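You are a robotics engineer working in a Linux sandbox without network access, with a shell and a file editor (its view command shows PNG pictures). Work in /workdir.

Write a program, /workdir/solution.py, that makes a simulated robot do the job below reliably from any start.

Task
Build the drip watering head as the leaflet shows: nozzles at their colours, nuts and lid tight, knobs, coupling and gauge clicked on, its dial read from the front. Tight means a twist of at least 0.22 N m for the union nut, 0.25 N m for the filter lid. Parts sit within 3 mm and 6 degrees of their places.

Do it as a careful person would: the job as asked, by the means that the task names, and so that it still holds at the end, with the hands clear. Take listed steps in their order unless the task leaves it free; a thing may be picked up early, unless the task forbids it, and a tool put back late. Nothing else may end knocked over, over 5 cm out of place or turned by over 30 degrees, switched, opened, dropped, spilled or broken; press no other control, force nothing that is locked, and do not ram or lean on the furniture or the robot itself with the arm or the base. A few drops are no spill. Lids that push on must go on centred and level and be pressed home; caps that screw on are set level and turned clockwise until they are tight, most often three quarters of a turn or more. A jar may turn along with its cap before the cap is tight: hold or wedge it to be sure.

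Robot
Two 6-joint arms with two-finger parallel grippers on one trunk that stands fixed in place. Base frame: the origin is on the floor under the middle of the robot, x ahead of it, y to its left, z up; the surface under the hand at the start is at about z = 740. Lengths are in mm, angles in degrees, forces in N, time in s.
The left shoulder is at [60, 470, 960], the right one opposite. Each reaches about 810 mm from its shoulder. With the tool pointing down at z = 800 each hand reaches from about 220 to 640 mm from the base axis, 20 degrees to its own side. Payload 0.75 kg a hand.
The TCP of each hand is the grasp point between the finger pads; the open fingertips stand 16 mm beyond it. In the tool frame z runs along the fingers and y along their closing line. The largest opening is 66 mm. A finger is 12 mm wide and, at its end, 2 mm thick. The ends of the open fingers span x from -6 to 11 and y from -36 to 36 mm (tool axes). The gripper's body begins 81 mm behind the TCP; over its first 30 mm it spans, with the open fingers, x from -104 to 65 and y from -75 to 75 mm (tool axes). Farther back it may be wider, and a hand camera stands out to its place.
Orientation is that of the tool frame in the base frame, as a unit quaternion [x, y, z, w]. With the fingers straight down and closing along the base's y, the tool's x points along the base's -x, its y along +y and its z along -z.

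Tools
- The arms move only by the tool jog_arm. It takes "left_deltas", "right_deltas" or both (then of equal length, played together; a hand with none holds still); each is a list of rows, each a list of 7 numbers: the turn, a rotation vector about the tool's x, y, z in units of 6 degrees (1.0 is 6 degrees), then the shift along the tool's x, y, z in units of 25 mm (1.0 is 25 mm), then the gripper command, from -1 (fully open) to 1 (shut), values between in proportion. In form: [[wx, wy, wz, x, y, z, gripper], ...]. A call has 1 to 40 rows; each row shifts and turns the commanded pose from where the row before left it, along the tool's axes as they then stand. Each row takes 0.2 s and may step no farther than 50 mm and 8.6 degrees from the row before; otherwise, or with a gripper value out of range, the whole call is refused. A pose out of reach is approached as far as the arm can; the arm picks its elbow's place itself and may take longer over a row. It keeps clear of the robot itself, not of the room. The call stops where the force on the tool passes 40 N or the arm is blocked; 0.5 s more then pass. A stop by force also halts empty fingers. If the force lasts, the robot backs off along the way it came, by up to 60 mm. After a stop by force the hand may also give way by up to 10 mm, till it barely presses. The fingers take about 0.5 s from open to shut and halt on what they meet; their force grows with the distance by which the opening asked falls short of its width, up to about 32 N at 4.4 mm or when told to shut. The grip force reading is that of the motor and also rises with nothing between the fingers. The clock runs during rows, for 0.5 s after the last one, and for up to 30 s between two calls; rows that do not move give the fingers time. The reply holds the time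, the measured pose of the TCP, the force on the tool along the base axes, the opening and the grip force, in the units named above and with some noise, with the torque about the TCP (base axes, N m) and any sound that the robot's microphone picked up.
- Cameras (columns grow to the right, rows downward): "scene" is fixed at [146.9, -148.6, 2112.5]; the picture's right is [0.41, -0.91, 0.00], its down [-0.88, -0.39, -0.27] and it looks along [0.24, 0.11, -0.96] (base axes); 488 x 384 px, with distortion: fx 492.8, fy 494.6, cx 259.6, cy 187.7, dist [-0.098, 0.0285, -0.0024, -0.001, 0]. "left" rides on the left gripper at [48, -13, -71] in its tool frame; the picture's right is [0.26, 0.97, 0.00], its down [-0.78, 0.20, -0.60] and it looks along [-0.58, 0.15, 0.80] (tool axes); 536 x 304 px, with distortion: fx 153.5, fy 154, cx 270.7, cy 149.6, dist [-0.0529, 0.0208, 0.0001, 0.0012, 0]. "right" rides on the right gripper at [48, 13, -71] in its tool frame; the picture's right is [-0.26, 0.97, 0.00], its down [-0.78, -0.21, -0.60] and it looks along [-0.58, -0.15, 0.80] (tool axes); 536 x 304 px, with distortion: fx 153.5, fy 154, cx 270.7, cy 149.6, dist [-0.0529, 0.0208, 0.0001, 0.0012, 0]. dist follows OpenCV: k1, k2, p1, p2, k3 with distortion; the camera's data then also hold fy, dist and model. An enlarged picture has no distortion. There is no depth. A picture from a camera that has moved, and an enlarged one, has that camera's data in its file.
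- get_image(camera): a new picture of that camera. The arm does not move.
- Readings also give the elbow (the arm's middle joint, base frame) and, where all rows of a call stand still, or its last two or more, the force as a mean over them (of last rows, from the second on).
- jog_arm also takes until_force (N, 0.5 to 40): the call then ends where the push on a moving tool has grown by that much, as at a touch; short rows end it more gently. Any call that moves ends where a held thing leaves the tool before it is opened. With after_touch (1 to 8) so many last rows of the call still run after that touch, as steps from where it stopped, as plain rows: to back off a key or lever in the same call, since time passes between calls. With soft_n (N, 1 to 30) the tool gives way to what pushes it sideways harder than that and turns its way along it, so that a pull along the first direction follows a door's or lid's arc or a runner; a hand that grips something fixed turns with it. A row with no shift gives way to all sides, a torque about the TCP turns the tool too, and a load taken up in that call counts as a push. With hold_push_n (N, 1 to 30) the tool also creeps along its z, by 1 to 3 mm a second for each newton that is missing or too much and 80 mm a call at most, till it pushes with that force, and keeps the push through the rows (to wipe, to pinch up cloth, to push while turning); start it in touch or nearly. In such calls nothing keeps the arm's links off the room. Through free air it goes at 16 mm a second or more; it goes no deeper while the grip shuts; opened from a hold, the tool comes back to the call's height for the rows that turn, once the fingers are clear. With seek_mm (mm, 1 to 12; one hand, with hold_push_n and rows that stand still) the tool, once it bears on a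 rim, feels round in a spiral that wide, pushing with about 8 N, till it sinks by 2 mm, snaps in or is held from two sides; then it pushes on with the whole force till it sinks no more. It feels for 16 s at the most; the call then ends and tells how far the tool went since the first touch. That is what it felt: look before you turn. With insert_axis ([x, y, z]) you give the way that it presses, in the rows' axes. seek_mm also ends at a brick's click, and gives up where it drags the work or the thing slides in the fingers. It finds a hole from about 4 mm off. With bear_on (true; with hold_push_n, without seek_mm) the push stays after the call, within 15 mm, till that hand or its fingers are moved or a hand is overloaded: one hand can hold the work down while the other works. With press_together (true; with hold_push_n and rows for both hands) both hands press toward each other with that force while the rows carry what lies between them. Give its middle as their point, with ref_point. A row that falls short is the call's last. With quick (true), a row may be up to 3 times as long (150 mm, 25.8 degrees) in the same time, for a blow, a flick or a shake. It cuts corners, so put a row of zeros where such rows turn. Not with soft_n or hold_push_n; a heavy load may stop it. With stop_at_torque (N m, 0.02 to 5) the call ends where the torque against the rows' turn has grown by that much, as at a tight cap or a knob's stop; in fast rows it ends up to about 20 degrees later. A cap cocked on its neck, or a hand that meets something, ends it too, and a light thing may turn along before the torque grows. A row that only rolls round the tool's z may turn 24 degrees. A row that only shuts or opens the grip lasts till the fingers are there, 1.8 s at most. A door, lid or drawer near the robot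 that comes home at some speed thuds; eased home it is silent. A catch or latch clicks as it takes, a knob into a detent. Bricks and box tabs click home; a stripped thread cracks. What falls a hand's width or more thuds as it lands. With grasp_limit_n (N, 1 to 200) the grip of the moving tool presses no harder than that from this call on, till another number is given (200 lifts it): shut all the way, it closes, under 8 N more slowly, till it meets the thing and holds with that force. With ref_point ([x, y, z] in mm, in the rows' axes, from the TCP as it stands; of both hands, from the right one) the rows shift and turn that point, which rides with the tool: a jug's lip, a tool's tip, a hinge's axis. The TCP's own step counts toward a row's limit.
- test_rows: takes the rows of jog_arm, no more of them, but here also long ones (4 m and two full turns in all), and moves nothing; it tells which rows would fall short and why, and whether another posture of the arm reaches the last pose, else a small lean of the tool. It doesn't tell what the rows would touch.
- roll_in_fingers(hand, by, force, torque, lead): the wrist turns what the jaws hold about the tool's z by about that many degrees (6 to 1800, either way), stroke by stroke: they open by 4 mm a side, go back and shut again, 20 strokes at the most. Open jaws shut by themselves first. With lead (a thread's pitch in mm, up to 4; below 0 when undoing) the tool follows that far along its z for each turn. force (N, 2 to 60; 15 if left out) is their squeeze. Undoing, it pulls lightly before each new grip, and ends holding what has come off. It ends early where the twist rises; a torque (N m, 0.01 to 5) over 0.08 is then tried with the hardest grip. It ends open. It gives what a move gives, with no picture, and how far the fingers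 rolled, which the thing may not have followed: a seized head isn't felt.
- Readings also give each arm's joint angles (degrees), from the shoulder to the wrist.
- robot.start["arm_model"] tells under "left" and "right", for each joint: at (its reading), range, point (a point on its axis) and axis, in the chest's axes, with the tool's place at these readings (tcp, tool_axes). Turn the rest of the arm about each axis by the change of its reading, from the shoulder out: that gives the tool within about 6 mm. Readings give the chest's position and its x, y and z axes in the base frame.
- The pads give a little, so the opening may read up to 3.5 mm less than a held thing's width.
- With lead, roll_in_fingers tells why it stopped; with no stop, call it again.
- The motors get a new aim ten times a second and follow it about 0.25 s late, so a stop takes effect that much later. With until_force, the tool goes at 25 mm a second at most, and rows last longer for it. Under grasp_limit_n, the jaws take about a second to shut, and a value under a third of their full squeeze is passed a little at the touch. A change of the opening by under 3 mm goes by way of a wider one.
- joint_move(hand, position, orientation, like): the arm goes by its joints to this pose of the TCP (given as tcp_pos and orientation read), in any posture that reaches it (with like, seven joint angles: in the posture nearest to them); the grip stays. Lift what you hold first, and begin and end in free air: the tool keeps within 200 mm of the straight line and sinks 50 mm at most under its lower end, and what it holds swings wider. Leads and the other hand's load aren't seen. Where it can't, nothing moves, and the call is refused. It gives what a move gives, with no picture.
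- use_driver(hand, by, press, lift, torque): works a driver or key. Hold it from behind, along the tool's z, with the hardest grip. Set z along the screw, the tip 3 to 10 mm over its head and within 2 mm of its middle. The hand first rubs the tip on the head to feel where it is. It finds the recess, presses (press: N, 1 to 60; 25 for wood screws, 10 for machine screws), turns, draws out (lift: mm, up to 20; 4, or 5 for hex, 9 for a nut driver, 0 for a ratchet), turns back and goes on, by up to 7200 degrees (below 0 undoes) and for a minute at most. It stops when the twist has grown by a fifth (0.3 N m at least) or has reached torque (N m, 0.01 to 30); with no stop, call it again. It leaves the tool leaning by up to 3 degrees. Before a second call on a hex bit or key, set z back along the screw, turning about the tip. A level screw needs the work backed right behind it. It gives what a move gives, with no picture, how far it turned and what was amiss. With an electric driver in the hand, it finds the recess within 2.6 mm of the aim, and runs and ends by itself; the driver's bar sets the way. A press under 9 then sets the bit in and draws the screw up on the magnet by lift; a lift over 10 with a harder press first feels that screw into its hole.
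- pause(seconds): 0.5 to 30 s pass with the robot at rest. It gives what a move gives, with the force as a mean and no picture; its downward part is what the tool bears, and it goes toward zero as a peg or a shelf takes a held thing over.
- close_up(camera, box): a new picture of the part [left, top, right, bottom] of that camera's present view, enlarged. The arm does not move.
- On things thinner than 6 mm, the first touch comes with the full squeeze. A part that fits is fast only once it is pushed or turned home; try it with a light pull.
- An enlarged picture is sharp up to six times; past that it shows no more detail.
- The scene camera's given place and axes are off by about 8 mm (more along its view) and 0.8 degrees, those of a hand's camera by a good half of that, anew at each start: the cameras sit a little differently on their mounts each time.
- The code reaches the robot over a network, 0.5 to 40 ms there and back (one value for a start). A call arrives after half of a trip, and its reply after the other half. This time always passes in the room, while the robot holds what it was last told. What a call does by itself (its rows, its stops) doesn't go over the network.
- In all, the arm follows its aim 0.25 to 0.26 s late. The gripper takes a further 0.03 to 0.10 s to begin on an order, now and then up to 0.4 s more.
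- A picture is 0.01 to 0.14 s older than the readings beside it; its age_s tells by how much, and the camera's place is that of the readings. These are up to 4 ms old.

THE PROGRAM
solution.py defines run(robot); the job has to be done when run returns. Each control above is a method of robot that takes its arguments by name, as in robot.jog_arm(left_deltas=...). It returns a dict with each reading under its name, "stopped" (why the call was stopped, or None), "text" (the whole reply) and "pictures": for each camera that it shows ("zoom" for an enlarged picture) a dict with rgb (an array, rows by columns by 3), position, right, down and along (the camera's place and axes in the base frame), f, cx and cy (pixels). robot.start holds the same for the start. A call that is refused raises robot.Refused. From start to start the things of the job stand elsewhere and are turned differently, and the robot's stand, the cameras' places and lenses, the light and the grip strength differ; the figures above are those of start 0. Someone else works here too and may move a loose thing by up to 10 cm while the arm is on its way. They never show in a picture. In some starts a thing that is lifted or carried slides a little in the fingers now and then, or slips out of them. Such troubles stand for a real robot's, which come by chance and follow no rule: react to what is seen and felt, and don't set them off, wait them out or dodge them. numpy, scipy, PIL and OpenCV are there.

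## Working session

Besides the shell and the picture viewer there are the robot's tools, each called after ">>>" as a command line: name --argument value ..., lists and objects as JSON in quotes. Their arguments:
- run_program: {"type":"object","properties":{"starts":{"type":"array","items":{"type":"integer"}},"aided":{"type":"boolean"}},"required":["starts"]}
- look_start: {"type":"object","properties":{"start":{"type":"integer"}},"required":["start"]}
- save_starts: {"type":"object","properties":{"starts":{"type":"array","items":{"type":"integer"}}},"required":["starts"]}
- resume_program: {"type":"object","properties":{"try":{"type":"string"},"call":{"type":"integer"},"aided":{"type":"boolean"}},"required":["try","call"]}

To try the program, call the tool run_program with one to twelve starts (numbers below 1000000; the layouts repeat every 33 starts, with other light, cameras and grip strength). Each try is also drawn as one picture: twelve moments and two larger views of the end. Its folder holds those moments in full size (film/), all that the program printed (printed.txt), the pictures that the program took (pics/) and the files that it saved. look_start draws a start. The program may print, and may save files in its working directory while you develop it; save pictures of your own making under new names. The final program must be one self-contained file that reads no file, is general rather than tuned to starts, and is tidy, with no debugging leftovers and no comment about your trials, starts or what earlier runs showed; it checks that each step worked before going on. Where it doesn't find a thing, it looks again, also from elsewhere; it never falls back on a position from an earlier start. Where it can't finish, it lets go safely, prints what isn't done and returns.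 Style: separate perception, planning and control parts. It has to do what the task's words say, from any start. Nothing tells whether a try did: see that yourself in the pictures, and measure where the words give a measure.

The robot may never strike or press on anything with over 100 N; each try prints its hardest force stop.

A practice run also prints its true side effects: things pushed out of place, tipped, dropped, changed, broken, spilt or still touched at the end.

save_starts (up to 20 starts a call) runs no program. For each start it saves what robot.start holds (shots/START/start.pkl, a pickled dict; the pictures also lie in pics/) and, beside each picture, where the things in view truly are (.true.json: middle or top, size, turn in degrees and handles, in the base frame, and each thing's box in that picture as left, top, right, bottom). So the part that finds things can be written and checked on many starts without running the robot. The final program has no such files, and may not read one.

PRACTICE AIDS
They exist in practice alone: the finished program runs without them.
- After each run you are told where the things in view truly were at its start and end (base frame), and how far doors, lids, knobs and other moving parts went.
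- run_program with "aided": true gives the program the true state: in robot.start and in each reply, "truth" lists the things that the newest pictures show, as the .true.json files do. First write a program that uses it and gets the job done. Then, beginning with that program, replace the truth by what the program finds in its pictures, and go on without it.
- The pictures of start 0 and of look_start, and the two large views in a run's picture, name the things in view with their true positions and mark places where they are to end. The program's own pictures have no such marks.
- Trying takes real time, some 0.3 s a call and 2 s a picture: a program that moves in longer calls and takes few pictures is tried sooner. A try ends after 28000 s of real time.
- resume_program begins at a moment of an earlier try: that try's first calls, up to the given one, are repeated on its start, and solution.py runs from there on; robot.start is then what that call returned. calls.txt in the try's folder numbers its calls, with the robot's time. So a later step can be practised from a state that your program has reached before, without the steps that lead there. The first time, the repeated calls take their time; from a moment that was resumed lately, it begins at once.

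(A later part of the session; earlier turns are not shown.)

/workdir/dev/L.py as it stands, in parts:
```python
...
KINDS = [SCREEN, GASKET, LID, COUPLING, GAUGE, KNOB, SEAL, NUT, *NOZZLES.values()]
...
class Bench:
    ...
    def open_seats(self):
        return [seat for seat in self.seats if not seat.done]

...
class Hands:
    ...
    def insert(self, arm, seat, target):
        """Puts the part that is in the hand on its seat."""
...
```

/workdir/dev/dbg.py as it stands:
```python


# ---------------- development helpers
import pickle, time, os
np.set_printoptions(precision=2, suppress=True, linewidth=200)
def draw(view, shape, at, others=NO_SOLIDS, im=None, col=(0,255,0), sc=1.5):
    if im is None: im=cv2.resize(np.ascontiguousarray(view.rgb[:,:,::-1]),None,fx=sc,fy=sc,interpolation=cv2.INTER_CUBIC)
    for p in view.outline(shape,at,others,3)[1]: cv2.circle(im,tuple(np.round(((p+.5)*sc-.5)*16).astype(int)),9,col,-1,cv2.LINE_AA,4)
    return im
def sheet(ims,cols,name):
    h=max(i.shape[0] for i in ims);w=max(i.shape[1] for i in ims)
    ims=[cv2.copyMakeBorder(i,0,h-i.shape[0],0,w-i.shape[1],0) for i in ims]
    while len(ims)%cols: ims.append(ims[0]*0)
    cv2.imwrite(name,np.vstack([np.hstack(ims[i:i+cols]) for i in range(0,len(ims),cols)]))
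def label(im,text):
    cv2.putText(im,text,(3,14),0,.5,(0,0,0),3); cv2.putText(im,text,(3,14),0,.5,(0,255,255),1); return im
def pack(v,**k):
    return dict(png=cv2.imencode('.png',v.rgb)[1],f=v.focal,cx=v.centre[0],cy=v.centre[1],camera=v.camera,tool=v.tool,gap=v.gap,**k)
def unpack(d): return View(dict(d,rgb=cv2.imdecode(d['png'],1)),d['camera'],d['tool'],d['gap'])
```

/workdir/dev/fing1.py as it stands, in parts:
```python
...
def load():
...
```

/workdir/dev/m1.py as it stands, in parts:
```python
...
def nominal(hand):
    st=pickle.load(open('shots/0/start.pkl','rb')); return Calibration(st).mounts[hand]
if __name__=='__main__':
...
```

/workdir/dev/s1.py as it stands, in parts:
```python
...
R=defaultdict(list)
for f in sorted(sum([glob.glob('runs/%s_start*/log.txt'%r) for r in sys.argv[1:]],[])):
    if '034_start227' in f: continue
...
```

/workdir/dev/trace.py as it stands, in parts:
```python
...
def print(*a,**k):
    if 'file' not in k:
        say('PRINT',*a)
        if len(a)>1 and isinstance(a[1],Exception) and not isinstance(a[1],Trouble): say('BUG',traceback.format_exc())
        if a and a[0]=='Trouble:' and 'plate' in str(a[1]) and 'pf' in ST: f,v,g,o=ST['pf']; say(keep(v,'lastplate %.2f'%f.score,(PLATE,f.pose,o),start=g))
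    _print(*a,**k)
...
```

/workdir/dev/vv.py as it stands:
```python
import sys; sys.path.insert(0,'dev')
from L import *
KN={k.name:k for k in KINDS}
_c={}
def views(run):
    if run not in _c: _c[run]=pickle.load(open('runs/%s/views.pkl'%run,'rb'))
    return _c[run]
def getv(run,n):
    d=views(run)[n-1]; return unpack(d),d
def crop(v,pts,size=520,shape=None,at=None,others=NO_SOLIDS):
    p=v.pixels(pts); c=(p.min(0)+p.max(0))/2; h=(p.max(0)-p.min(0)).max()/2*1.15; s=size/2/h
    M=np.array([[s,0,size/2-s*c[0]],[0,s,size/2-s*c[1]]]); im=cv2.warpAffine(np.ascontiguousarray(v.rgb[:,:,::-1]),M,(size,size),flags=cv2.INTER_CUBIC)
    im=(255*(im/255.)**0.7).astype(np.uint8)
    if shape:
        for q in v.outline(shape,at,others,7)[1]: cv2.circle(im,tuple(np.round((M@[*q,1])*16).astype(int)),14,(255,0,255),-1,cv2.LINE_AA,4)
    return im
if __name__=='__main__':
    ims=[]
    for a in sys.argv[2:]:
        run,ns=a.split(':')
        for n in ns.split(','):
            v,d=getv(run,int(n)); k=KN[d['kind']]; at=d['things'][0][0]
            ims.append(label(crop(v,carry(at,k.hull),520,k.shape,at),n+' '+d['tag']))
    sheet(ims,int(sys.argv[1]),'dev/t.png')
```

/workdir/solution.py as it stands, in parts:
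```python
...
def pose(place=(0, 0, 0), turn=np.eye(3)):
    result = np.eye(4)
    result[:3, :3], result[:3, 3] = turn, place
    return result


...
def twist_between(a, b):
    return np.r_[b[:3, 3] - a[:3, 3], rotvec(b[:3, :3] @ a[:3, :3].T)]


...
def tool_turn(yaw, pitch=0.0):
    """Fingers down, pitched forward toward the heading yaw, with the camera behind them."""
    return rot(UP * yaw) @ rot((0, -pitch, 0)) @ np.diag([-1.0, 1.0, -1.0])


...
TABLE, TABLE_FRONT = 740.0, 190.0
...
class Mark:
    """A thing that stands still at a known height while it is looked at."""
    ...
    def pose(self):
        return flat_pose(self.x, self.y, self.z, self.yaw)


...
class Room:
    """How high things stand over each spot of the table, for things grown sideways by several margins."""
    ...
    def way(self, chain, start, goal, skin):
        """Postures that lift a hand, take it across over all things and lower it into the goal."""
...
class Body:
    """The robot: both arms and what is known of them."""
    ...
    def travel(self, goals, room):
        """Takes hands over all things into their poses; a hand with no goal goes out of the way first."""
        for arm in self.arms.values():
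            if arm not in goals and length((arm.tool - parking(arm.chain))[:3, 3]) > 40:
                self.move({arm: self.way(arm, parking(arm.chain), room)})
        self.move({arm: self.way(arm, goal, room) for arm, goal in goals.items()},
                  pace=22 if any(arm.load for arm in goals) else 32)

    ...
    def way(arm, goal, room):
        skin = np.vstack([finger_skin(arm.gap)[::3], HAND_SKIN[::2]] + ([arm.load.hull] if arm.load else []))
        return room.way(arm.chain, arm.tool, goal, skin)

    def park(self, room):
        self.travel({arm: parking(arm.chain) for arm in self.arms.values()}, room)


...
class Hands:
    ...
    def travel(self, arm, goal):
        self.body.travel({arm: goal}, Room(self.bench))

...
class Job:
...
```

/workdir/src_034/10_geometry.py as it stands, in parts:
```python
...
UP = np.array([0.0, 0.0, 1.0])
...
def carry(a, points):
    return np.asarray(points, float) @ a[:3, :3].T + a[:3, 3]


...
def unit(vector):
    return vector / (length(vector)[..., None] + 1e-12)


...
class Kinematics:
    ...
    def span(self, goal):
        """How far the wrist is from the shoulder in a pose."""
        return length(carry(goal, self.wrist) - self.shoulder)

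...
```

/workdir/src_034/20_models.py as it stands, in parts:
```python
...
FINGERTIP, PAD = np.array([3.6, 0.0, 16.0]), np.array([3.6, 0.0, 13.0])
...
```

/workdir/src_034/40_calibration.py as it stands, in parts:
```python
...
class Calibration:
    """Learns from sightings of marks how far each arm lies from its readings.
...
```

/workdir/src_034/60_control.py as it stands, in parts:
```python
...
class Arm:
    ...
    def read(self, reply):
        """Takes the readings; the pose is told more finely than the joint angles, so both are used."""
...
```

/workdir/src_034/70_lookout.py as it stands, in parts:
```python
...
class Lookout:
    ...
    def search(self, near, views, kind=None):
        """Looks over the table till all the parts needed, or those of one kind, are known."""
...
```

```bash
cd /workdir; export OMP_NUM_THREADS=1 OPENBLAS_NUM_THREADS=1; cat > dev/s2.py <<'E'
from vv import *
import glob,re
st=pickle.load(open('shots/0/start.pkl','rb')); C=Calibration(st).arms
print(C['left'].links,C['left'].limits.tolist(),C['left'].zero,C['left'].bend)
for f in sorted(sum([glob.glob('runs/%s_start*/log.txt'%r) for r in sys.argv[1:]],[])):
    run=f[5:-8]; L=open(f).read().split('\n'); out=[]
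    try: V=views(run)
    except Exception: continue
    for a,b in zip(L,L[1:]):
        m=re.search(r'approach (.*?) \[(.*?)\] (left|right) pitch (-?\d+)',a); n=re.search(r' part .* v(\d+)$',b)
        if m and n and 'gasket' not in m[1]:
            d=V[int(n[1])-1]; k=KN[m[1]]; c=np.array(m[2].split(),float); tip=carry(d['tool'],FINGERTIP); e=tip-c-UP*(k.height/2+40)
            ch=C[m[3]]; out_=unit((c-ch.shoulder)*(1,1,0)); r=(e@out_,e@np.cross(UP,out_),e[2])
            if abs(r[1])>10 or abs(r[2])>12: out.append('%s %s%s v%s span %.0f e=%s'%(a[:6],k.name.split()[-1],m[3][0],n[1],ch.span(d['tool']),np.round(r).astype(int)))
    print(run,*out,sep='\n   '); _=__import__('vv')._c.clear()
E
python3 dev/s2.py 034 033
```

```text
[305.85 300.03] [[-175.0, 175.0], [-104.0, 70.0], [2.0, 178.0], [-175.0, 175.0], [-105.0, 126.0], [-175.0, 175.0]] [59.95 10.96 72.91  0.   96.96 59.75] 61.67021901448757
033_start200
033_start201
033_start202
033_start203
033_start205
033_start207
033_start208
033_start209
033_start211
033_start212
034_start220
034_start221
    891.9 knobl v138 span 546 e=[-19  38 -22]
    961.7 knobl v150 span 532 e=[-30  24  -3]
   1005.5 knobl v159 span 510 e=[-36  15  -3]
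   1048.7 seall v168 span 415 e=[-28 -12   1]
034_start222
    682.8 knobl v111 span 533 e=[-21  44 -28]
    705.0 knobl v115 span 541 e=[-26  20   2]
    841.8 knobl v139 span 536 e=[-34  28  -2]
    884.8 knobl v149 span 516 e=[-37  19  -5]
    934.1 seall v158 span 409 e=[-30 -14   1]
   1159.8 nozzlel v205 span 473 e=[-30  11   2]
   1539.8 nutl v251 span 484 e=[-22  11  -6]
034_start223
    604.7 knobl v100 span 548 e=[-16  19 -23]
    654.2 knobl v109 span 533 e=[-23  11  -5]
    697.3 knobl v118 span 525 e=[-24  15  -7]
   1232.4 nutl v218 span 518 e=[-15  17 -20]
034_start224
    763.6 knobl v119 span 550 e=[ -6  12 -10]
    850.3 knobl v130 span 367 e=[ 4 11  5]
   1383.0 nutl v229 span 352 e=[13  1 18]
   1687.5 nutl v259 span 490 e=[-24  13  -4]
034_start225
   3174.9 gauger v474 span 566 e=[ 1 11  1]
   3224.7 knobl v484 span 554 e=[-14  29 -24]
   3271.2 knobl v493 span 544 e=[-24  16  -3]
   3312.9 knobl v502 span 522 e=[-30  12  -3]
   3363.6 seall v511 span 391 e=[-25 -11  -1]
   3828.8 nutl v602 span 507 e=[-27  13   1]
   3970.1 nutl v615 span 500 e=[-21  10  -6]
034_start226
    601.1 couplingl v95 span 583 e=[ 14  26 -13]
034_start227
034_start228
    791.0 knobl v120 span 535 e=[-22  38 -29]
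    813.4 knobl v124 span 548 e=[-24  23   1]
    896.4 knobl v141 span 524 e=[-29  23  -2]
    946.3 knobl v153 span 526 e=[-32  19  -2]
   1149.2 nozzlel v199 span 478 e=[-26  14  -1]
034_start229
   1376.2 knobl v236 span 556 e=[-20  39 -26]
   1398.1 knobl v240 span 551 e=[-20  21  -3]
   1446.0 knobl v250 span 545 e=[-30  21  -3]
   1491.0 knobl v259 span 526 e=[-30  16  -1]
   1534.6 seall v268 span 395 e=[-28 -10   1]
   2126.1 nutl v372 span 516 e=[-24  14  -7]
```

```bash
cd /workdir; diff src_033/50_planning.py src/50_planning.py | head -120; diff src_033/60_control.py src/60_control.py; diff src_033/10_geometry.py src/10_geometry.py; diff src_033/80_skills.py src/80_skills.py; ls runs/033_start200 | grep -v '^v[0-9]' | head -20; grep -c approach runs/033_start200/log.txt
```

```text
36a37,48
>     def patches(self, colour):
>         """Sets of points that bound the known parts and the label of a colour."""
>         labels = [carry(self.plate.pose, LABEL_CORNERS + (seat.x, 0, 0)) for seat in self.seats if seat.kind is NOZZLES.get(colour)]
>         return labels + [part.hull for part in self.loose + self.mounted() if part.kind.colour == colour]
> 
>     def grounded(self, part):
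>         """The part's pose, raised or lowered to the table or the plate if it is seen that near to them."""
>         hull = part.hull
>         on_plate = (abs(carry(inverse(self.plate.pose), hull)[:, :2]) < PLATE_SIZE[:2] - 2).all(1)
>         above = (hull[:, 2] - TABLE - PLATE_SIZE[2] * on_plate).min()
>         return shifted(part.pose, -above * UP) if above < 4 else part.pose
> 
169a182
>     gap: float = None           # how far the fingers are opened to take it
176,177c189,190
< def opening(kind):
<     return 9 if kind is GASKET else min(66, kind.grip_width + 18)
---
> def opening(kind, play=18):
>     return 9 if kind is GASKET else min(66, kind.grip_width + play)
213,222c226,238
<         turns, gap, best = twists(part), opening(part.kind), Transfer()
<         for (hand, chain), hold in itertools.product(self.chains.items(), holds(part.kind, pitches)):
<             tools = [part.pose @ turn @ inverse(hold) for turn in turns]
<             take = np.array([room.cost(chain, tool, gap) for tool in tools])
<             if part.kind is GASKET:
<                 take += wall_costs(chain, np.array(tools))
<             if take.min() < best.cost:
<                 put = np.array([room.cost(chain, target @ inverse(hold), gap - 8) for target in targets])
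<                 i, k = [(take + put).argmin()] * 2 if matched else (take.argmin(), put.argmin())
<                 best = cheapest([best, Transfer(take[i] + put[k], hand, hold, turns[i], targets[k])])
---
>         turns, best = twists(part), Transfer()
>         for gap, narrow in ((opening(part.kind), 0), (opening(part.kind, 7), 8)):
>             if best.cost < np.inf:
>                 break
>             for (hand, chain), hold in itertools.product(self.chains.items(), holds(part.kind, pitches)):
>                 tools = [part.pose @ turn @ inverse(hold) for turn in turns]
>                 take = np.array([room.cost(chain, tool, gap) for tool in tools]) + narrow
>                 if part.kind is GASKET:
>                     take += wall_costs(chain, np.array(tools))
>                 if take.min() < best.cost:
>                     put = np.array([room.cost(chain, target @ inverse(hold), opening(part.kind) - 8) for target in targets])
>                     i, k = [(take + put).argmin()] * 2 if matched else (take.argmin(), put.argmin())
>                     best = cheapest([best, Transfer(take[i] + put[k], hand, hold, turns[i], targets[k], gap)])
245a262,266
>     def raisable(self, room, part):
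>         """Whether a part that lies can be taken so that the same grip sets it upright."""
>         return any(room.cost(chain, part.pose @ turn @ inverse(hold), opening(part.kind)) < self.EASY
>                    for chain in self.chains.values() for hold in holds(part.kind, (-40, 45, 50)) for turn in twists(part))
> 
247c268,271
<         """The easiest way to set a part on the table, upright if that can be done, and then handy for its seat."""
---
>         """The easiest way to set a part on the table, as upright as can be, and then handy for its seat.
> 
>         A squat part that is let go at a slant falls upright by itself.
>         """
251c275,276
<         for lean in (0,) if part.upright else (0, 90):
---
>         for lean in (0, 30, 90) if kind.radius > 0.75 * kind.height else (0, 90):
>             turns = [rot(UP * yaw) @ rot((0, way, 0)) for yaw in YAWS for way in {lean, -lean}]
254,256c279,281
<                 targets = [kind.resting(x, y, TABLE, rot(UP * yaw) @ rot((0, way * lean, 0)))
<                            for yaw in YAWS for way in ((1, -1) if lean else (1,))]
<                 transfer = self.transfer(room, part, targets, pitches)
---
>                 targets = [kind.resting(x, y, TABLE, turn) for turn in turns]
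>                 targets = [target for target in targets if lean < 90 or self.raisable(room, Part(kind, target))]
>                 transfer = self.transfer(room, part, targets, pitches) if targets else Transfer()
261c286
<             if cheapest(transfers).cost < np.inf:
---
>             if cheapest(transfers).cost < np.inf or part.pose[2, 2] > 0.99:
26c26
<         arm.grip = 1 - (66 if part.kind is GASKET else opening(part.kind)) / 33
---
>         arm.grip = 1 - (66 if part.kind is GASKET else transfer.gap) / 33
62c62
<         arm.grip = 1 - opening(kind) / 33
---
>         arm.grip = 1 - transfer.gap / 33
calls.txt
drops.pkl
film
film.png
log.txt
pics
printed.txt
solution.py
views.pkl
w0.png
w1.png
w2.png
w3.png
8
```

```bash
cd /workdir; export OMP_NUM_THREADS=1 OPENBLAS_NUM_THREADS=1; python3 dev/s2.py 032 031 2>&1 | head -70; grep approach runs/033_start200/log.txt | head -20
```

```text
[305.85 300.03] [[-175.0, 175.0], [-104.0, 70.0], [2.0, 178.0], [-175.0, 175.0], [-105.0, 126.0], [-175.0, 175.0]] [59.95 10.96 72.91  0.   96.96 59.75] 61.67021901448757
031_start101
031_start107
    220.3 screenr v36 span 556 e=[-18   5 -15]
031_start111
031_start115
    241.7 screenr v43 span 525 e=[ 11 -13 -11]
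    603.4 knobl v98 span 539 e=[-15  26 -20]
    701.4 knobl v116 span 533 e=[-25  10  -1]
   1048.3 nozzlel v184 span 439 e=[-11  16 -16]
   1288.6 nutl v217 span 468 e=[-17  24 -18]
   1420.5 nutl v230 span 431 e=[-16  22 -18]
031_start122
031_start133
    608.5 knobl v99 span 555 e=[ -8  13 -13]
032_start101
    516.7 knobl v90 span 541 e=[-15  30 -20]
    561.3 knobl v99 span 530 e=[-22  17  -1]
    608.8 knobl v108 span 533 e=[-24  16  -3]
032_start107
    223.8 screenr v37 span 557 e=[-17   2 -14]
    539.0 couplingr v85 span 487 e=[25 12 -1]
    589.2 gauger v94 span 587 e=[25 13 -4]
   1199.6 nozzler v215 span 560 e=[-11  22  -1]
   1553.7 nutl v256 span 470 e=[ -7   3 -12]
032_start122
    648.6 knobl v110 span 550 e=[-15  26 -21]
    704.6 knobl v121 span 539 e=[-24  18  -3]
    749.0 knobl v130 span 516 e=[-27  14  -3]
032_start135
    743.7 knobl v138 span 546 e=[-17  37 -26]
    790.8 knobl v147 span 535 e=[-17  23   3]
    834.8 knobl v156 span 537 e=[-26  16   0]
032_start139
    649.0 knobl v105 span 545 e=[-27  38 -30]
    695.9 knobl v114 span 528 e=[-32  19  -8]
    743.2 knobl v125 span 518 e=[-39  21  -9]
    912.6 nozzlel v164 span 432 e=[-40  11  -6]
   1006.7 nozzlel v186 span 424 e=[-38  13  -9]
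   1049.2 nutl v195 span 516 e=[-32  18   0]
032_start146
032_start151
    568.9 knobl v99 span 547 e=[-15  35 -25]
    624.8 knobl v108 span 541 e=[-31  19  -8]
    710.9 knobl v125 span 542 e=[-20  36 -27]
032_start157
    782.1 knobl v154 span 551 e=[-13  15 -19]
    878.5 knobl v172 span 528 e=[-21  14  -6]
032_start162
    602.9 gauger v91 span 571 e=[ 1 11 -3]
    655.7 knobl v101 span 541 e=[-15  29 -17]
    705.6 knobl v110 span 535 e=[-21  20  -3]
    753.8 knobl v119 span 534 e=[-22  13   0]
   1239.4 nutl v209 span 526 e=[-15  14  -3]
032_start166
    584.5 knobl v98 span 547 e=[-18  31 -23]
    645.8 knobl v109 span 546 e=[-22  13  -3]
    685.5 knobl v118 span 538 e=[-27  20  -6]
    854.5 nozzlel v156 span 489 e=[-24  16  -3]
    948.3 nozzlel v176 span 484 e=[-23  12  -6]
    994.6 nutl v185 span 535 e=[-20  24  -4]
 225.0  approach valve knob [645. 263. 756.] left pitch 20 cost 1.7 to [247. -42. 851.]
 256.7  approach rubber seal [445. 260. 750.] left pitch 10 cost 1.5 to [303. -36. 845.]
 262.2  approach rubber seal [444. 260. 760.] left pitch 5 cost 0.1 to [331. -22. 851.]
 290.3  approach yellow nozzle [509. 403. 765.] left pitch 0 cost 0.0 to [389. 123. 856.]
 321.7  approach union nut [575. 256. 762.] left pitch 5 cost 0.1 to [271.  28. 851.]
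 349.7  approach filter gasket [ 455. -267.  754.] right pitch 30 cost 9.3 to [333. 149. 844.]
 398.8  approach hose coupling [ 543. -266.  773.] right pitch 5 cost 0.3 to [328.  22. 855.]
 426.4  approach valve knob [645. 332. 755.] left pitch 15 cost 0.9 to [277. 141. 852.]
```

```bash
cd /workdir; cat > dev/ex23.py <<'E'

def run(robot):
    job=Job(robot); body=job.body; arm=body.arms['left']; job.bench.plate=Mark(310,40,TABLE,-90); room=Room(job.bench)
    call=Body.call
    def traced(s,name,**k):
        if name=='jog_arm' and 'left_deltas' in k:
            t=robot.test_rows(left_deltas=k['left_deltas']); print('TEST',len(k['left_deltas']),t['text'][:600])
        r=call(s,name,**k)
        print('t',r['time_s'],r['text'].split('\n')[0][:300]); print(' cmd',arm.command,'\n got',arm.angles,'lead',arm.lead); return r
    Body.call=traced
    def go(tip,yaw,pitch):
        goal=pose(tip,tool_turn(yaw,pitch))@pose(-FINGERTIP); print('=== GO',tip,'from',arm.angles)
        print(np.array(body.way(arm,goal,room)))
        body.travel({arm:goal},room); print('ERR',twist_between(goal,arm.tool))
    body.park(room)
    go((623,264,806),-15,15)
    go((310,110,830),-50,15)
    go((640,330,806),-15,15)
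    go((310,40,830),-60,15)
    go((440,260,800),-30,0)
    body.park(room)
E
cat src/*.py dev/dbg.py dev/ex23.py > solution.py
```

```text
(no output)
```

>>> run_program --starts '[222]' --aided true

```text
start 222: the program ran to its end; ended at 26 s after 14 calls; force stops 0; side effects: none; picture: runs/035_start222/film.png
truly, at the start (base frame, mm): manifold plate middle [534.0, 49.0, 779.0], turned -87.0 degrees; rubber seal middle [440.0, 400.0, 757.0], turned -90.0 degrees; red nozzle middle [505.0, 330.0, 771.0], turned -90.0 degrees; rubber seal middle [440.0, 330.0, 757.0], turned -90.0 degrees; blue nozzle middle [505.0, 260.0, 771.0], turned -90.0 degrees; rubber seal middle [440.0, 260.0, 757.0], turned -90.0 degrees; yellow nozzle middle [505.0, 400.0, 771.0], turned -90.0 degrees; filter screen middle [336.0, 70.0, 764.0], turned -154.0 degrees; filter gasket middle [455.0, -260.0, 757.0], turned -90.0 degrees; union nut middle [575.0, 405.0, 756.0], turned -90.0 degrees; valve knob middle [643.0, 400.0, 758.0], turned -90.0 degrees; union nut middle [559.0, 347.0, 756.0], turned 180.0 degrees; valve knob middle [643.0, 330.0, 758.0], turned -90.0 degrees; union nut middle [562.0, 281.0, 756.0], turned -44.0 degrees; valve knob middle [625.0, 262.0, 758.0], turned -126.0 degrees; filter lid middle [545.0, -170.0, 763.0], turned -90.0 degrees
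truly, at the end (base frame, mm): manifold plate middle [534.0, 49.0, 779.0], turned -87.0 degrees; rubber seal middle [440.0, 400.0, 757.0], turned -90.0 degrees; red nozzle middle [505.0, 330.0, 771.0], turned -90.0 degrees; rubber seal middle [440.0, 330.0, 757.0], turned -90.0 degrees; blue nozzle middle [505.0, 260.0, 771.0], turned -90.0 degrees; rubber seal middle [440.0, 260.0, 757.0], turned -90.0 degrees; yellow nozzle middle [505.0, 400.0, 771.0], turned -90.0 degrees; filter screen middle [336.0, 70.0, 764.0], turned -154.0 degrees; filter gasket middle [455.0, -260.0, 757.0], turned -90.0 degrees; union nut middle [575.0, 405.0, 756.0], turned -90.0 degrees; valve knob middle [643.0, 400.0, 758.0], turned -90.0 degrees; union nut middle [559.0, 347.0, 756.0], turned 180.0 degrees; valve knob middle [643.0, 330.0, 758.0], turned -90.0 degrees; union nut middle [562.0, 281.0, 756.0], turned -44.0 degrees; valve knob middle [625.0, 262.0, 758.0], turned -126.0 degrees; filter lid middle [545.0, -170.0, 763.0], turned -90.0 degrees
 59.98  -1.7   57.82   6.27]
 [ 20.6   48.49  60.75  -1.74  55.88   6.34]]
TEST 17 every row is in reach
t 7.3 time_s: 7.3
 cmd [20.85 48.49 60.65 -2.36 55.81  6.78] 
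 got [20.89 48.59 60.73 -1.82 56.13  6.81] lead [ 0.12  0.22 -0.1  -0.5   0.11  0.34]
ERR [-1.89 -2.29 -1.2   0.07  0.32  0.14]
=== GO (310, 110, 830) from [20.89 48.59 60.73 -1.82 56.13  6.81]
[[ 20.89  47.42  59.97  -1.78  58.07   6.74]
 [ 20.89  47.42  59.97  -1.78  58.07   6.74]
 [ 55.95  18.4  110.03  -2.56  36.71   7.77]
 [ 55.95  18.4  110.03  -2.56  36.71   7.77]
 [ 55.95  18.4  110.03  -2.56  36.71   7.77]]
TEST 16 every row is in reach
t 11.2 time_s: 11.2
 cmd [ 55.97  18.91 109.94  -3.12  36.44   7.83] 
 got [ 55.88  18.66 109.7   -3.1   36.81   8.02] lead [-0.11  0.6  -0.08 -0.44 -0.09 -0.03]
ERR [ 2.15 -0.23 -0.33  0.21 -0.29 -0.02]
=== GO (640, 330, 806) from [ 55.88  18.66 109.7   -3.1   36.81   8.02]
[[ 55.88  18.66 109.7   -3.1   36.81   8.02]
 [ 55.88  18.66 109.7   -3.1   36.81   8.02]
 [ 13.44  46.6   61.35   0.48  57.1   -1.81]
 [ 13.44  46.6   61.35   0.48  57.1   -1.81]
 [ 13.44  47.78  62.11   0.49  55.15  -1.82]]
TEST 17 every row is in reach
t 15.1 time_s: 15.1
 cmd [13.26 47.87 62.3   0.59 54.8  -2.16] 
 got [13.59 48.77 61.73  1.18 55.21 -2.09] lead [-0.06  0.61  0.18 -0.01 -0.17 -0.23]
ERR [-1.46 -3.29 -8.1  -0.41  0.78 -0.17]
=== GO (310, 40, 830) from [13.59 48.77 61.73  1.18 55.21 -2.09]
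[[13.59 47.16 60.78  1.15 57.76 -2.03]
 [13.59 45.42 59.12  1.11 61.18 -1.95]
 [59.83 26.15 94.01  0.06 44.88 -0.25]
 [59.83 26.15 94.01  0.06 44.88 -0.25]
 [59.83 27.41 94.71  0.07 42.92 -0.26]]
TEST 20 every row is in reach
t 19.7 time_s: 19.7
 cmd [59.78 26.76 95.2  -0.61 42.52 -0.18] 
 got [59.55 27.22 94.93 -0.69 42.91 -0.39] lead [-0.18  0.03  0.49 -0.56 -0.22 -0.02]
ERR [ 3.18  2.93  0.53  0.35 -0.58 -0.26]
=== GO (440, 260, 800) from [59.55 27.22 94.93 -0.69 42.91 -0.39]
[[59.55 25.85 94.16 -0.67 45.05 -0.43]
 [59.55 25.85 94.16 -0.67 45.05 -0.43]
 [28.95 24.16 95.52 -0.   60.36 -1.09]
 [28.95 26.62 96.9  -0.   56.51 -1.09]
 [28.95 28.78 97.73 -0.   53.53 -1.09]]
TEST 14 every row is in reach
t 23.0 time_s: 23.0
 cmd [28.87 28.32 98.04  0.15 53.15 -1.1 ] 
 got [29.11 28.37 97.98  0.78 53.69 -1.4 ] lead [ 0.05  0.04  0.31  0.05 -0.21  0.09]
ERR [-2.71 -2.4   2.08 -0.55  0.31 -0.01]
TEST 13 every row is in reach
t 26.2 time_s: 26.2
 cmd [ 16.07 -17.48 124.68  -0.69  73.7    1.68] 
 got [ 15.7  -17.81 124.91   0.03  73.13   1.12] lead [-0.08  0.36  0.11 -0.58 -0.34  0.34]
```

```bash
cd /workdir; export OMP_NUM_THREADS=1 OPENBLAS_NUM_THREADS=1; cat > dev/s3.py <<'E'
import sys,glob,io; sys.path.insert(0,'dev')
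import L; from L import *
def thaw(path):
    class U(pickle.Unpickler):
        def persistent_load(s,k): return KINDS[k[1]] if k[0]=='kind' else getattr(L,k[1])
    return U(open(path,'rb')).load()
if __name__=='__main__':
  for run in sys.argv[1:]:
    print(run)
    for f in sorted(glob.glob('runs/%s/state*.pkl'%run),key=lambda f:int(f.split('state')[1][:-4])):
        j=thaw(f); print(f.split('state')[1],j.bench.open_seats[0].kind.name.split()[-1].ljust(9),*[(a.lead.round(1)) for a in j.body.arms.values()])
E
python3 dev/s3.py 034_start222; grep -n -A26 '===== filter lid' runs/034_start222/log.txt | cut -c1-200 | tail -18; sed -n '/===== filter lid/,/===== hose/p' runs/034_start222/log.txt | tail -22 | cut -c1-200
```

```text
034_start222
69.pkl screen    [ 0.2  0.7 -0.6 -0.8 -0.1  0.4] [ 0.3 -0.   0.1 -0.6 -0.   0.3]
190.pkl gasket    [-0.   0.4 -0.6 -0.   0.3  0.1] [ 0.7  0.1  0.  -0.8 -0.   0.7]
237.pkl lid       [ 0.3  0.3 -0.1 -0.7  0.3  0.3] [ 0.  -0.2  0.4  0.2 -0.3 -0.4]
265.pkl lid       [-0.   0.3 -0.2 -0.   0.3  0.1] [ 0.3  0.1  0.  -0.8 -0.1  0.6]
334.pkl coupling  [ 0.   0.4 -0.1  0.  -0.1 -4.4] [ 0.2 -0.1  0.1 -0.6 -0.2  0.4]
393.pkl gauge     [-0.6  1.5 -2.1 -0.3  1.  -5.8] [ 0.1  0.2 -0.1 -0.5 -0.2  0.2]
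438.pkl knob      [-2.9  5.4 -4.9 -0.7 -0.1 -8. ] [-0.1 -0.2  0.4 -0.5 -0.3  0.4]
451.pkl knob      [-1.2  0.9 -1.9  1.3  0.9 -6.5] [ 0.1  0.1 -0.  -0.6 -0.   0.4]
479.pkl knob      [-1.1  0.5 -0.8  1.3  0.7 -6.5] [ 0.1  0.1 -0.  -0.6 -0.   0.4]
545.pkl knob      [-1.1 -0.1  0.6 -0.1  0.  -6.7] [ 0.1  0.1 -0.  -0.6 -0.   0.4]
579.pkl knob      [-0.6 -0.6  1.8  2.2 -1.4 -7.5] [ 0.1  0.1 -0.  -0.6 -0.   0.4]
619.pkl seal      [ 0.3 -1.3  3.3  1.2 -1.6 -5.7] [ 0.1  0.1 -0.  -0.6 -0.   0.4]
647.pkl seal      [-1.2 -1.2  2.4  0.2 -1.1 -6.8] [ 0.1  0.1 -0.  -0.6 -0.   0.4]
686.pkl seal      [-0.2 -1.6  3.4  0.2 -1.3 -5.6] [ 0.1  0.1 -0.  -0.6 -0.   0.4]
720.pkl nozzle    [ 0.5 -3.   6.2  0.9 -3.4 -5.1] [ 0.1  0.1 -0.  -0.6 -0.   0.4]
749.pkl nozzle    [-1.2 -0.8  1.9  0.4 -0.4 -6.8] [ 0.1  0.1 -0.  -0.6 -0.   0.4]
800.pkl nozzle    [-1.3 -1.   1.9  0.3 -0.5 -7.2] [ 0.1  0.1 -0.  -0.6 -0.   0.4]
849.pkl nozzle    [-0.1 -1.8  3.6  0.3 -1.5 -5.7] [ 0.1  0.1 -0.  -0.6 -0.   0.4]
882.pkl nut       [ 0.6 -3.3  6.7  0.9 -3.  -5.3] [ 0.1  0.1 -0.  -0.6 -0.   0.4]
973.pkl nut       [ 0.  -0.  -0.1  0.   0.1 -1.4] [ 0.1  0.1 -0.  -0.6 -0.   0.4]
1055.pkl nut       [ 0.2  0.4 -0.4 -0.3  0.1 -1.9] [ 0.1  0.1 -0.  -0.6 -0.   0.4]
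139- 451.5  insert 0
140- 455.9   held 0.91 141 change [-0.1 -0.1 -0.   0.1 -0.1 -0. ] gap 56.0 v79
141- 455.9   plate 0.76 557 d [-0.1  0.4 -1.3  0.4 -0.3  0.2] fresh v80
142- 458.0   held 0.86 142 change [ 0.  0. -0. -0.  0.  0.] gap 56.0 v81
143- 458.0   plate 0.80 432 d [ 0.4  1.  -1.   0.1 -0.4 -0.2]  v82
144- 465.6   lower True 74.6(-1.2,-0.3) 74.6(-0.9,-0.2) 74.6(-0.9,-0.2)F3/5
145- 470.0   plate 0.80 505 d [ 0.6 -0.  -0.2 -0.   0.1 -0.1]  v83
146- 470.0   SEATED True True 0.95 105 [-1.1 -0.5 -0.3  0.3 -0.1]  v84
147- 470.0  screw
148- 480.4   plate 0.76 466 d [ 0.  -1.   0.8 -0.1  0.4 -0.2] fresh v85
149- 482.0   plate 0.76 323 d [-0.  -0.3  0.5 -0.3 -0.1 -0.1]  v86
150- 488.0   sunk [-0.3  0.1 -0.2 -0.   0.1  0.1]
151- 489.4   closed 55.6 31.0
152- 496.1    roll 301 → 149 lag 0.74 gap 55.2
153- 505.1   settle [ 0.9  0.3  2.4  0.1 -0.2  0.2]
154- 506.5   closed 55.2 30.9
155- 513.6    roll 301 → 150 lag 0.43 gap 55.2
156- 520.2   closed 55.2 31.2
 470.0   plate 0.80 505 d [ 0.6 -0.  -0.2 -0.   0.1 -0.1]  v83
 470.0   SEATED True True 0.95 105 [-1.1 -0.5 -0.3  0.3 -0.1]  v84
 470.0  screw
 480.4   plate 0.76 466 d [ 0.  -1.   0.8 -0.1  0.4 -0.2] fresh v85
 482.0   plate 0.76 323 d [-0.  -0.3  0.5 -0.3 -0.1 -0.1]  v86
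 488.0   sunk [-0.3  0.1 -0.2 -0.   0.1  0.1]
 489.4   closed 55.6 31.0
 496.1    roll 301 → 149 lag 0.74 gap 55.2
 505.1   settle [ 0.9  0.3  2.4  0.1 -0.2  0.2]
 506.5   closed 55.2 30.9
 513.6    roll 301 → 150 lag 0.43 gap 55.2
 520.2   closed 55.2 31.2
 527.1    roll 300 → 149 lag 0.59 gap 54.8
 535.0   closed 54.8 30.7
 542.2    ! jog_arm stopped in row 22 (left hand): the torque grew by the amount asked; the commanded pose is now the measured one []
 542.2    roll 302 → 43 lag 0.00 gap 54.8
 542.9    roll 2 → 42 lag 2.23 gap 54.8
 543.6    roll 2 → 42 lag 4.32 gap 54.8
 547.8  turned 1094 True
 547.8   plate 0.84 419 d [-0.1  0.1 -0.4 -0.4  0.2  0.1]  v87
 547.8   SEATED True True 0.94 109 [-0.6  0.5  0.1  0.5  0. ]  v88
 547.8 ===== hose coupling -78 call 334 real 560
```

```bash
cd /workdir; python3 - <<'E'
import glob,re
for f in sorted(glob.glob('runs/03[24]_start*/log.txt')):
    s=open(f).read()
    for m in re.finditer(r' screw\n(.*?) turned (\d+) (\w+)',s,re.S):
        body=m[1]; last=body.split('closed')[-1]; kind='lid' if float(re.findall(r'closed (\S+)',body)[-1])>45 else 'nut'
        items=[]
        for l in last.split('\n'):
            r=re.search(r'roll (\d+) → (-?\d+) lag (\S+)',l)
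            if r: items.append('%s→%s:%s'%r.groups() if r[1]!='2' else r[3])
            elif 'torque grew' in l: items.append('STOP')
        print(f[5:-8],kind,m[2],' '.join(items))
E
```

```text
032_start101 lid 1090 STOP 304→25:0.00 2.40 4.47
032_start101 nut 1103 STOP 304→40:0.00 2.30 3.49
032_start101 nut 1107 STOP 304→42:0.00 2.48 4.07
032_start101 nut 1102 STOP 300→58:0.00 2.19 4.11
032_start107 lid 1151 STOP 302→95:0.00 3.02 5.00
032_start107 nut 1118 STOP 302→61:0.00 2.40 4.22
032_start107 nut 1104 STOP 302→48:0.00 2.31 4.01
032_start107 nut 1110 STOP 302→54:0.00 2.29 3.91
032_start122 lid 1089 STOP 300→42:0.00 2.09 4.08
032_start122 nut 1110 STOP 299→64:0.00 2.33 3.91
032_start122 nut 1112 STOP 300→66:0.00 2.31 4.08
032_start122 nut 1100 STOP 300→61:0.00 2.18 3.96
032_start135 lid 1151 STOP 304→87:0.00 2.49 4.49
032_start135 nut 1110 STOP 304→47:0.00 2.42 4.20
032_start135 nut 1103 STOP 300→42:0.00 2.33 4.19
032_start135 nut 1104 STOP 305→39:0.00 2.31 3.99
032_start139 lid 1148 STOP 300→100:0.00 2.21 4.28
032_start139 nut 1105 STOP 300→57:0.00 2.23 3.94
032_start139 nut 1098 STOP 300→52:0.00 2.19 3.63
032_start139 nut 1101 STOP 300→53:0.00 2.40 4.21
032_start146 lid 1126 STOP 298→86:0.00 3.52
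032_start146 nut 1158 STOP 297→119:0.00 1.92 2.91 3.19 3.58
032_start146 nut 1096 STOP 298→59:0.00 2.09 3.81
032_start146 nut 1107 STOP 297→57:0.00 2.21 2.50 2.60 2.90 2.71 2.73 2.63 3.40
032_start151 lid 1149 STOP 300→100:0.00 2.19 4.19
032_start157 lid 1091 STOP 304→28:0.00 2.69 4.59
032_start157 nut 1093 STOP 304→31:0.00 2.21 4.00
032_start157 nut 1098 STOP 303→36:0.00 2.40 3.90
032_start157 nut 1097 STOP 304→33:0.00 2.29 4.21
032_start162 lid 1089 STOP 301→38:0.00 2.35 4.35
032_start162 nut 1119 STOP 300→70:0.00 2.58 4.39
032_start162 nut 1092 STOP 300→40:0.00 2.23 4.02
032_start162 nut 1101 STOP 300→53:0.00 2.34 4.34
032_start166 lid 1094 STOP 298→55:0.00 2.21 4.19
032_start166 nut 1152 STOP 298→112:0.00 2.19 4.01
032_start166 nut 1096 STOP 297→54:0.00 2.50 4.38
032_start166 nut 1108 STOP 297→69:0.00 2.37 3.97
034_start220 lid 1085 STOP 299→39:0.00 2.00 4.00
034_start220 nut 1151 STOP 298→112:0.00 2.32 4.00
034_start220 nut 1092 STOP 298→50:0.00 2.33 4.02
034_start220 nut 1104 STOP 300→57:0.00 2.33 4.12
034_start221 lid 1095 STOP 300→49:0.00 2.38 4.40
034_start221 nut 1109 STOP 299→63:0.00 2.35 4.22
034_start221 nut 1090 STOP 299→43:0.00 2.24 3.89
034_start221 nut 1099 STOP 296→68:0.00 2.13 3.81
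034_start222 lid 1094 STOP 302→43:0.00 2.23 4.32
034_start222 nut 1113 STOP 301→60:0.00 2.40 3.90
034_start222 nut 1101 STOP 300→51:0.00 2.28 4.27
034_start222 nut 1099 STOP 300→47:0.00 2.32 3.17 4.00
034_start223 lid 1092 STOP 304→30:0.00 2.11 4.13
034_start223 nut 1109 STOP 303→46:0.00 2.11 3.90
034_start223 nut 1097 STOP 300→40:0.00 2.76 4.81
034_start223 nut 1095 STOP 304→33:0.00 2.32 3.42
034_start224 lid 1104 STOP 303→46:0.00 2.00 4.00
034_start224 nut 1147 STOP 300→91:0.00 2.01 3.82
034_start224 nut 1101 STOP 300→47:0.00 2.48 4.40
034_start224 nut 1401 STOP 300→45:0.00 2.31 3.58
034_start225 lid 1099 STOP 302→44:0.00 2.52 4.52
034_start225 nut 905 302→149:6.55 5.95
034_start225 nut 1095 STOP 303→37:0.00 2.42 4.20
034_start225 nut 1098 STOP 299→55:0.00 2.28 4.08
034_start226 lid 1131 STOP 298→89:0.00 2.10 4.08
034_start226 nut 1094 STOP 301→52:0.00 2.12 3.58
034_start226 nut 1097 STOP 298→58:0.00 2.29 4.17
034_start226 nut 1091 STOP 299→48:0.00 2.12 3.80
034_start227 lid 0 
034_start227 lid 0 
034_start228 lid 1121 STOP 300→73:0.00 2.19 4.19
034_start228 nut 1099 STOP 301→45:0.00 2.21 3.12 3.31
034_start228 nut 1089 STOP 300→40:0.00 2.41 4.29
034_start228 nut 1098 STOP 300→49:0.00 2.51 4.41
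034_start229 lid 1086 STOP 301→37:0.00 2.12 4.11
034_start229 nut 1098 STOP 300→48:0.00 2.52 4.20
034_start229 nut 1098 STOP 301→48:0.00 2.52 4.31
034_start229 nut 1106 STOP 299→62:0.00 2.42 3.99
```

```bash
cd /workdir; ls dev/ex*.py | xargs grep -l 'stop_at_torque\|roll_in_fingers'; grep -l 'roll_in_fingers\|stop_at_torque' runs/*/solution.py | sed 's/_start.*//' | uniq | tr '\n' ' '; ls runs/034_start222/film | head -3; cat runs/034_start222/printed.txt | tail -5
```

```text
dev/ex11r.py
runs/018 runs/021 runs/022 runs/029 runs/030 runs/031 runs/032 runs/033 runs/034 runs/035 00_0s.png
01_56s.png
02_120s.png
Trouble: dropped
Trouble: the valve knob is not seen any more
Trouble: dropped
Trouble: dropped
```

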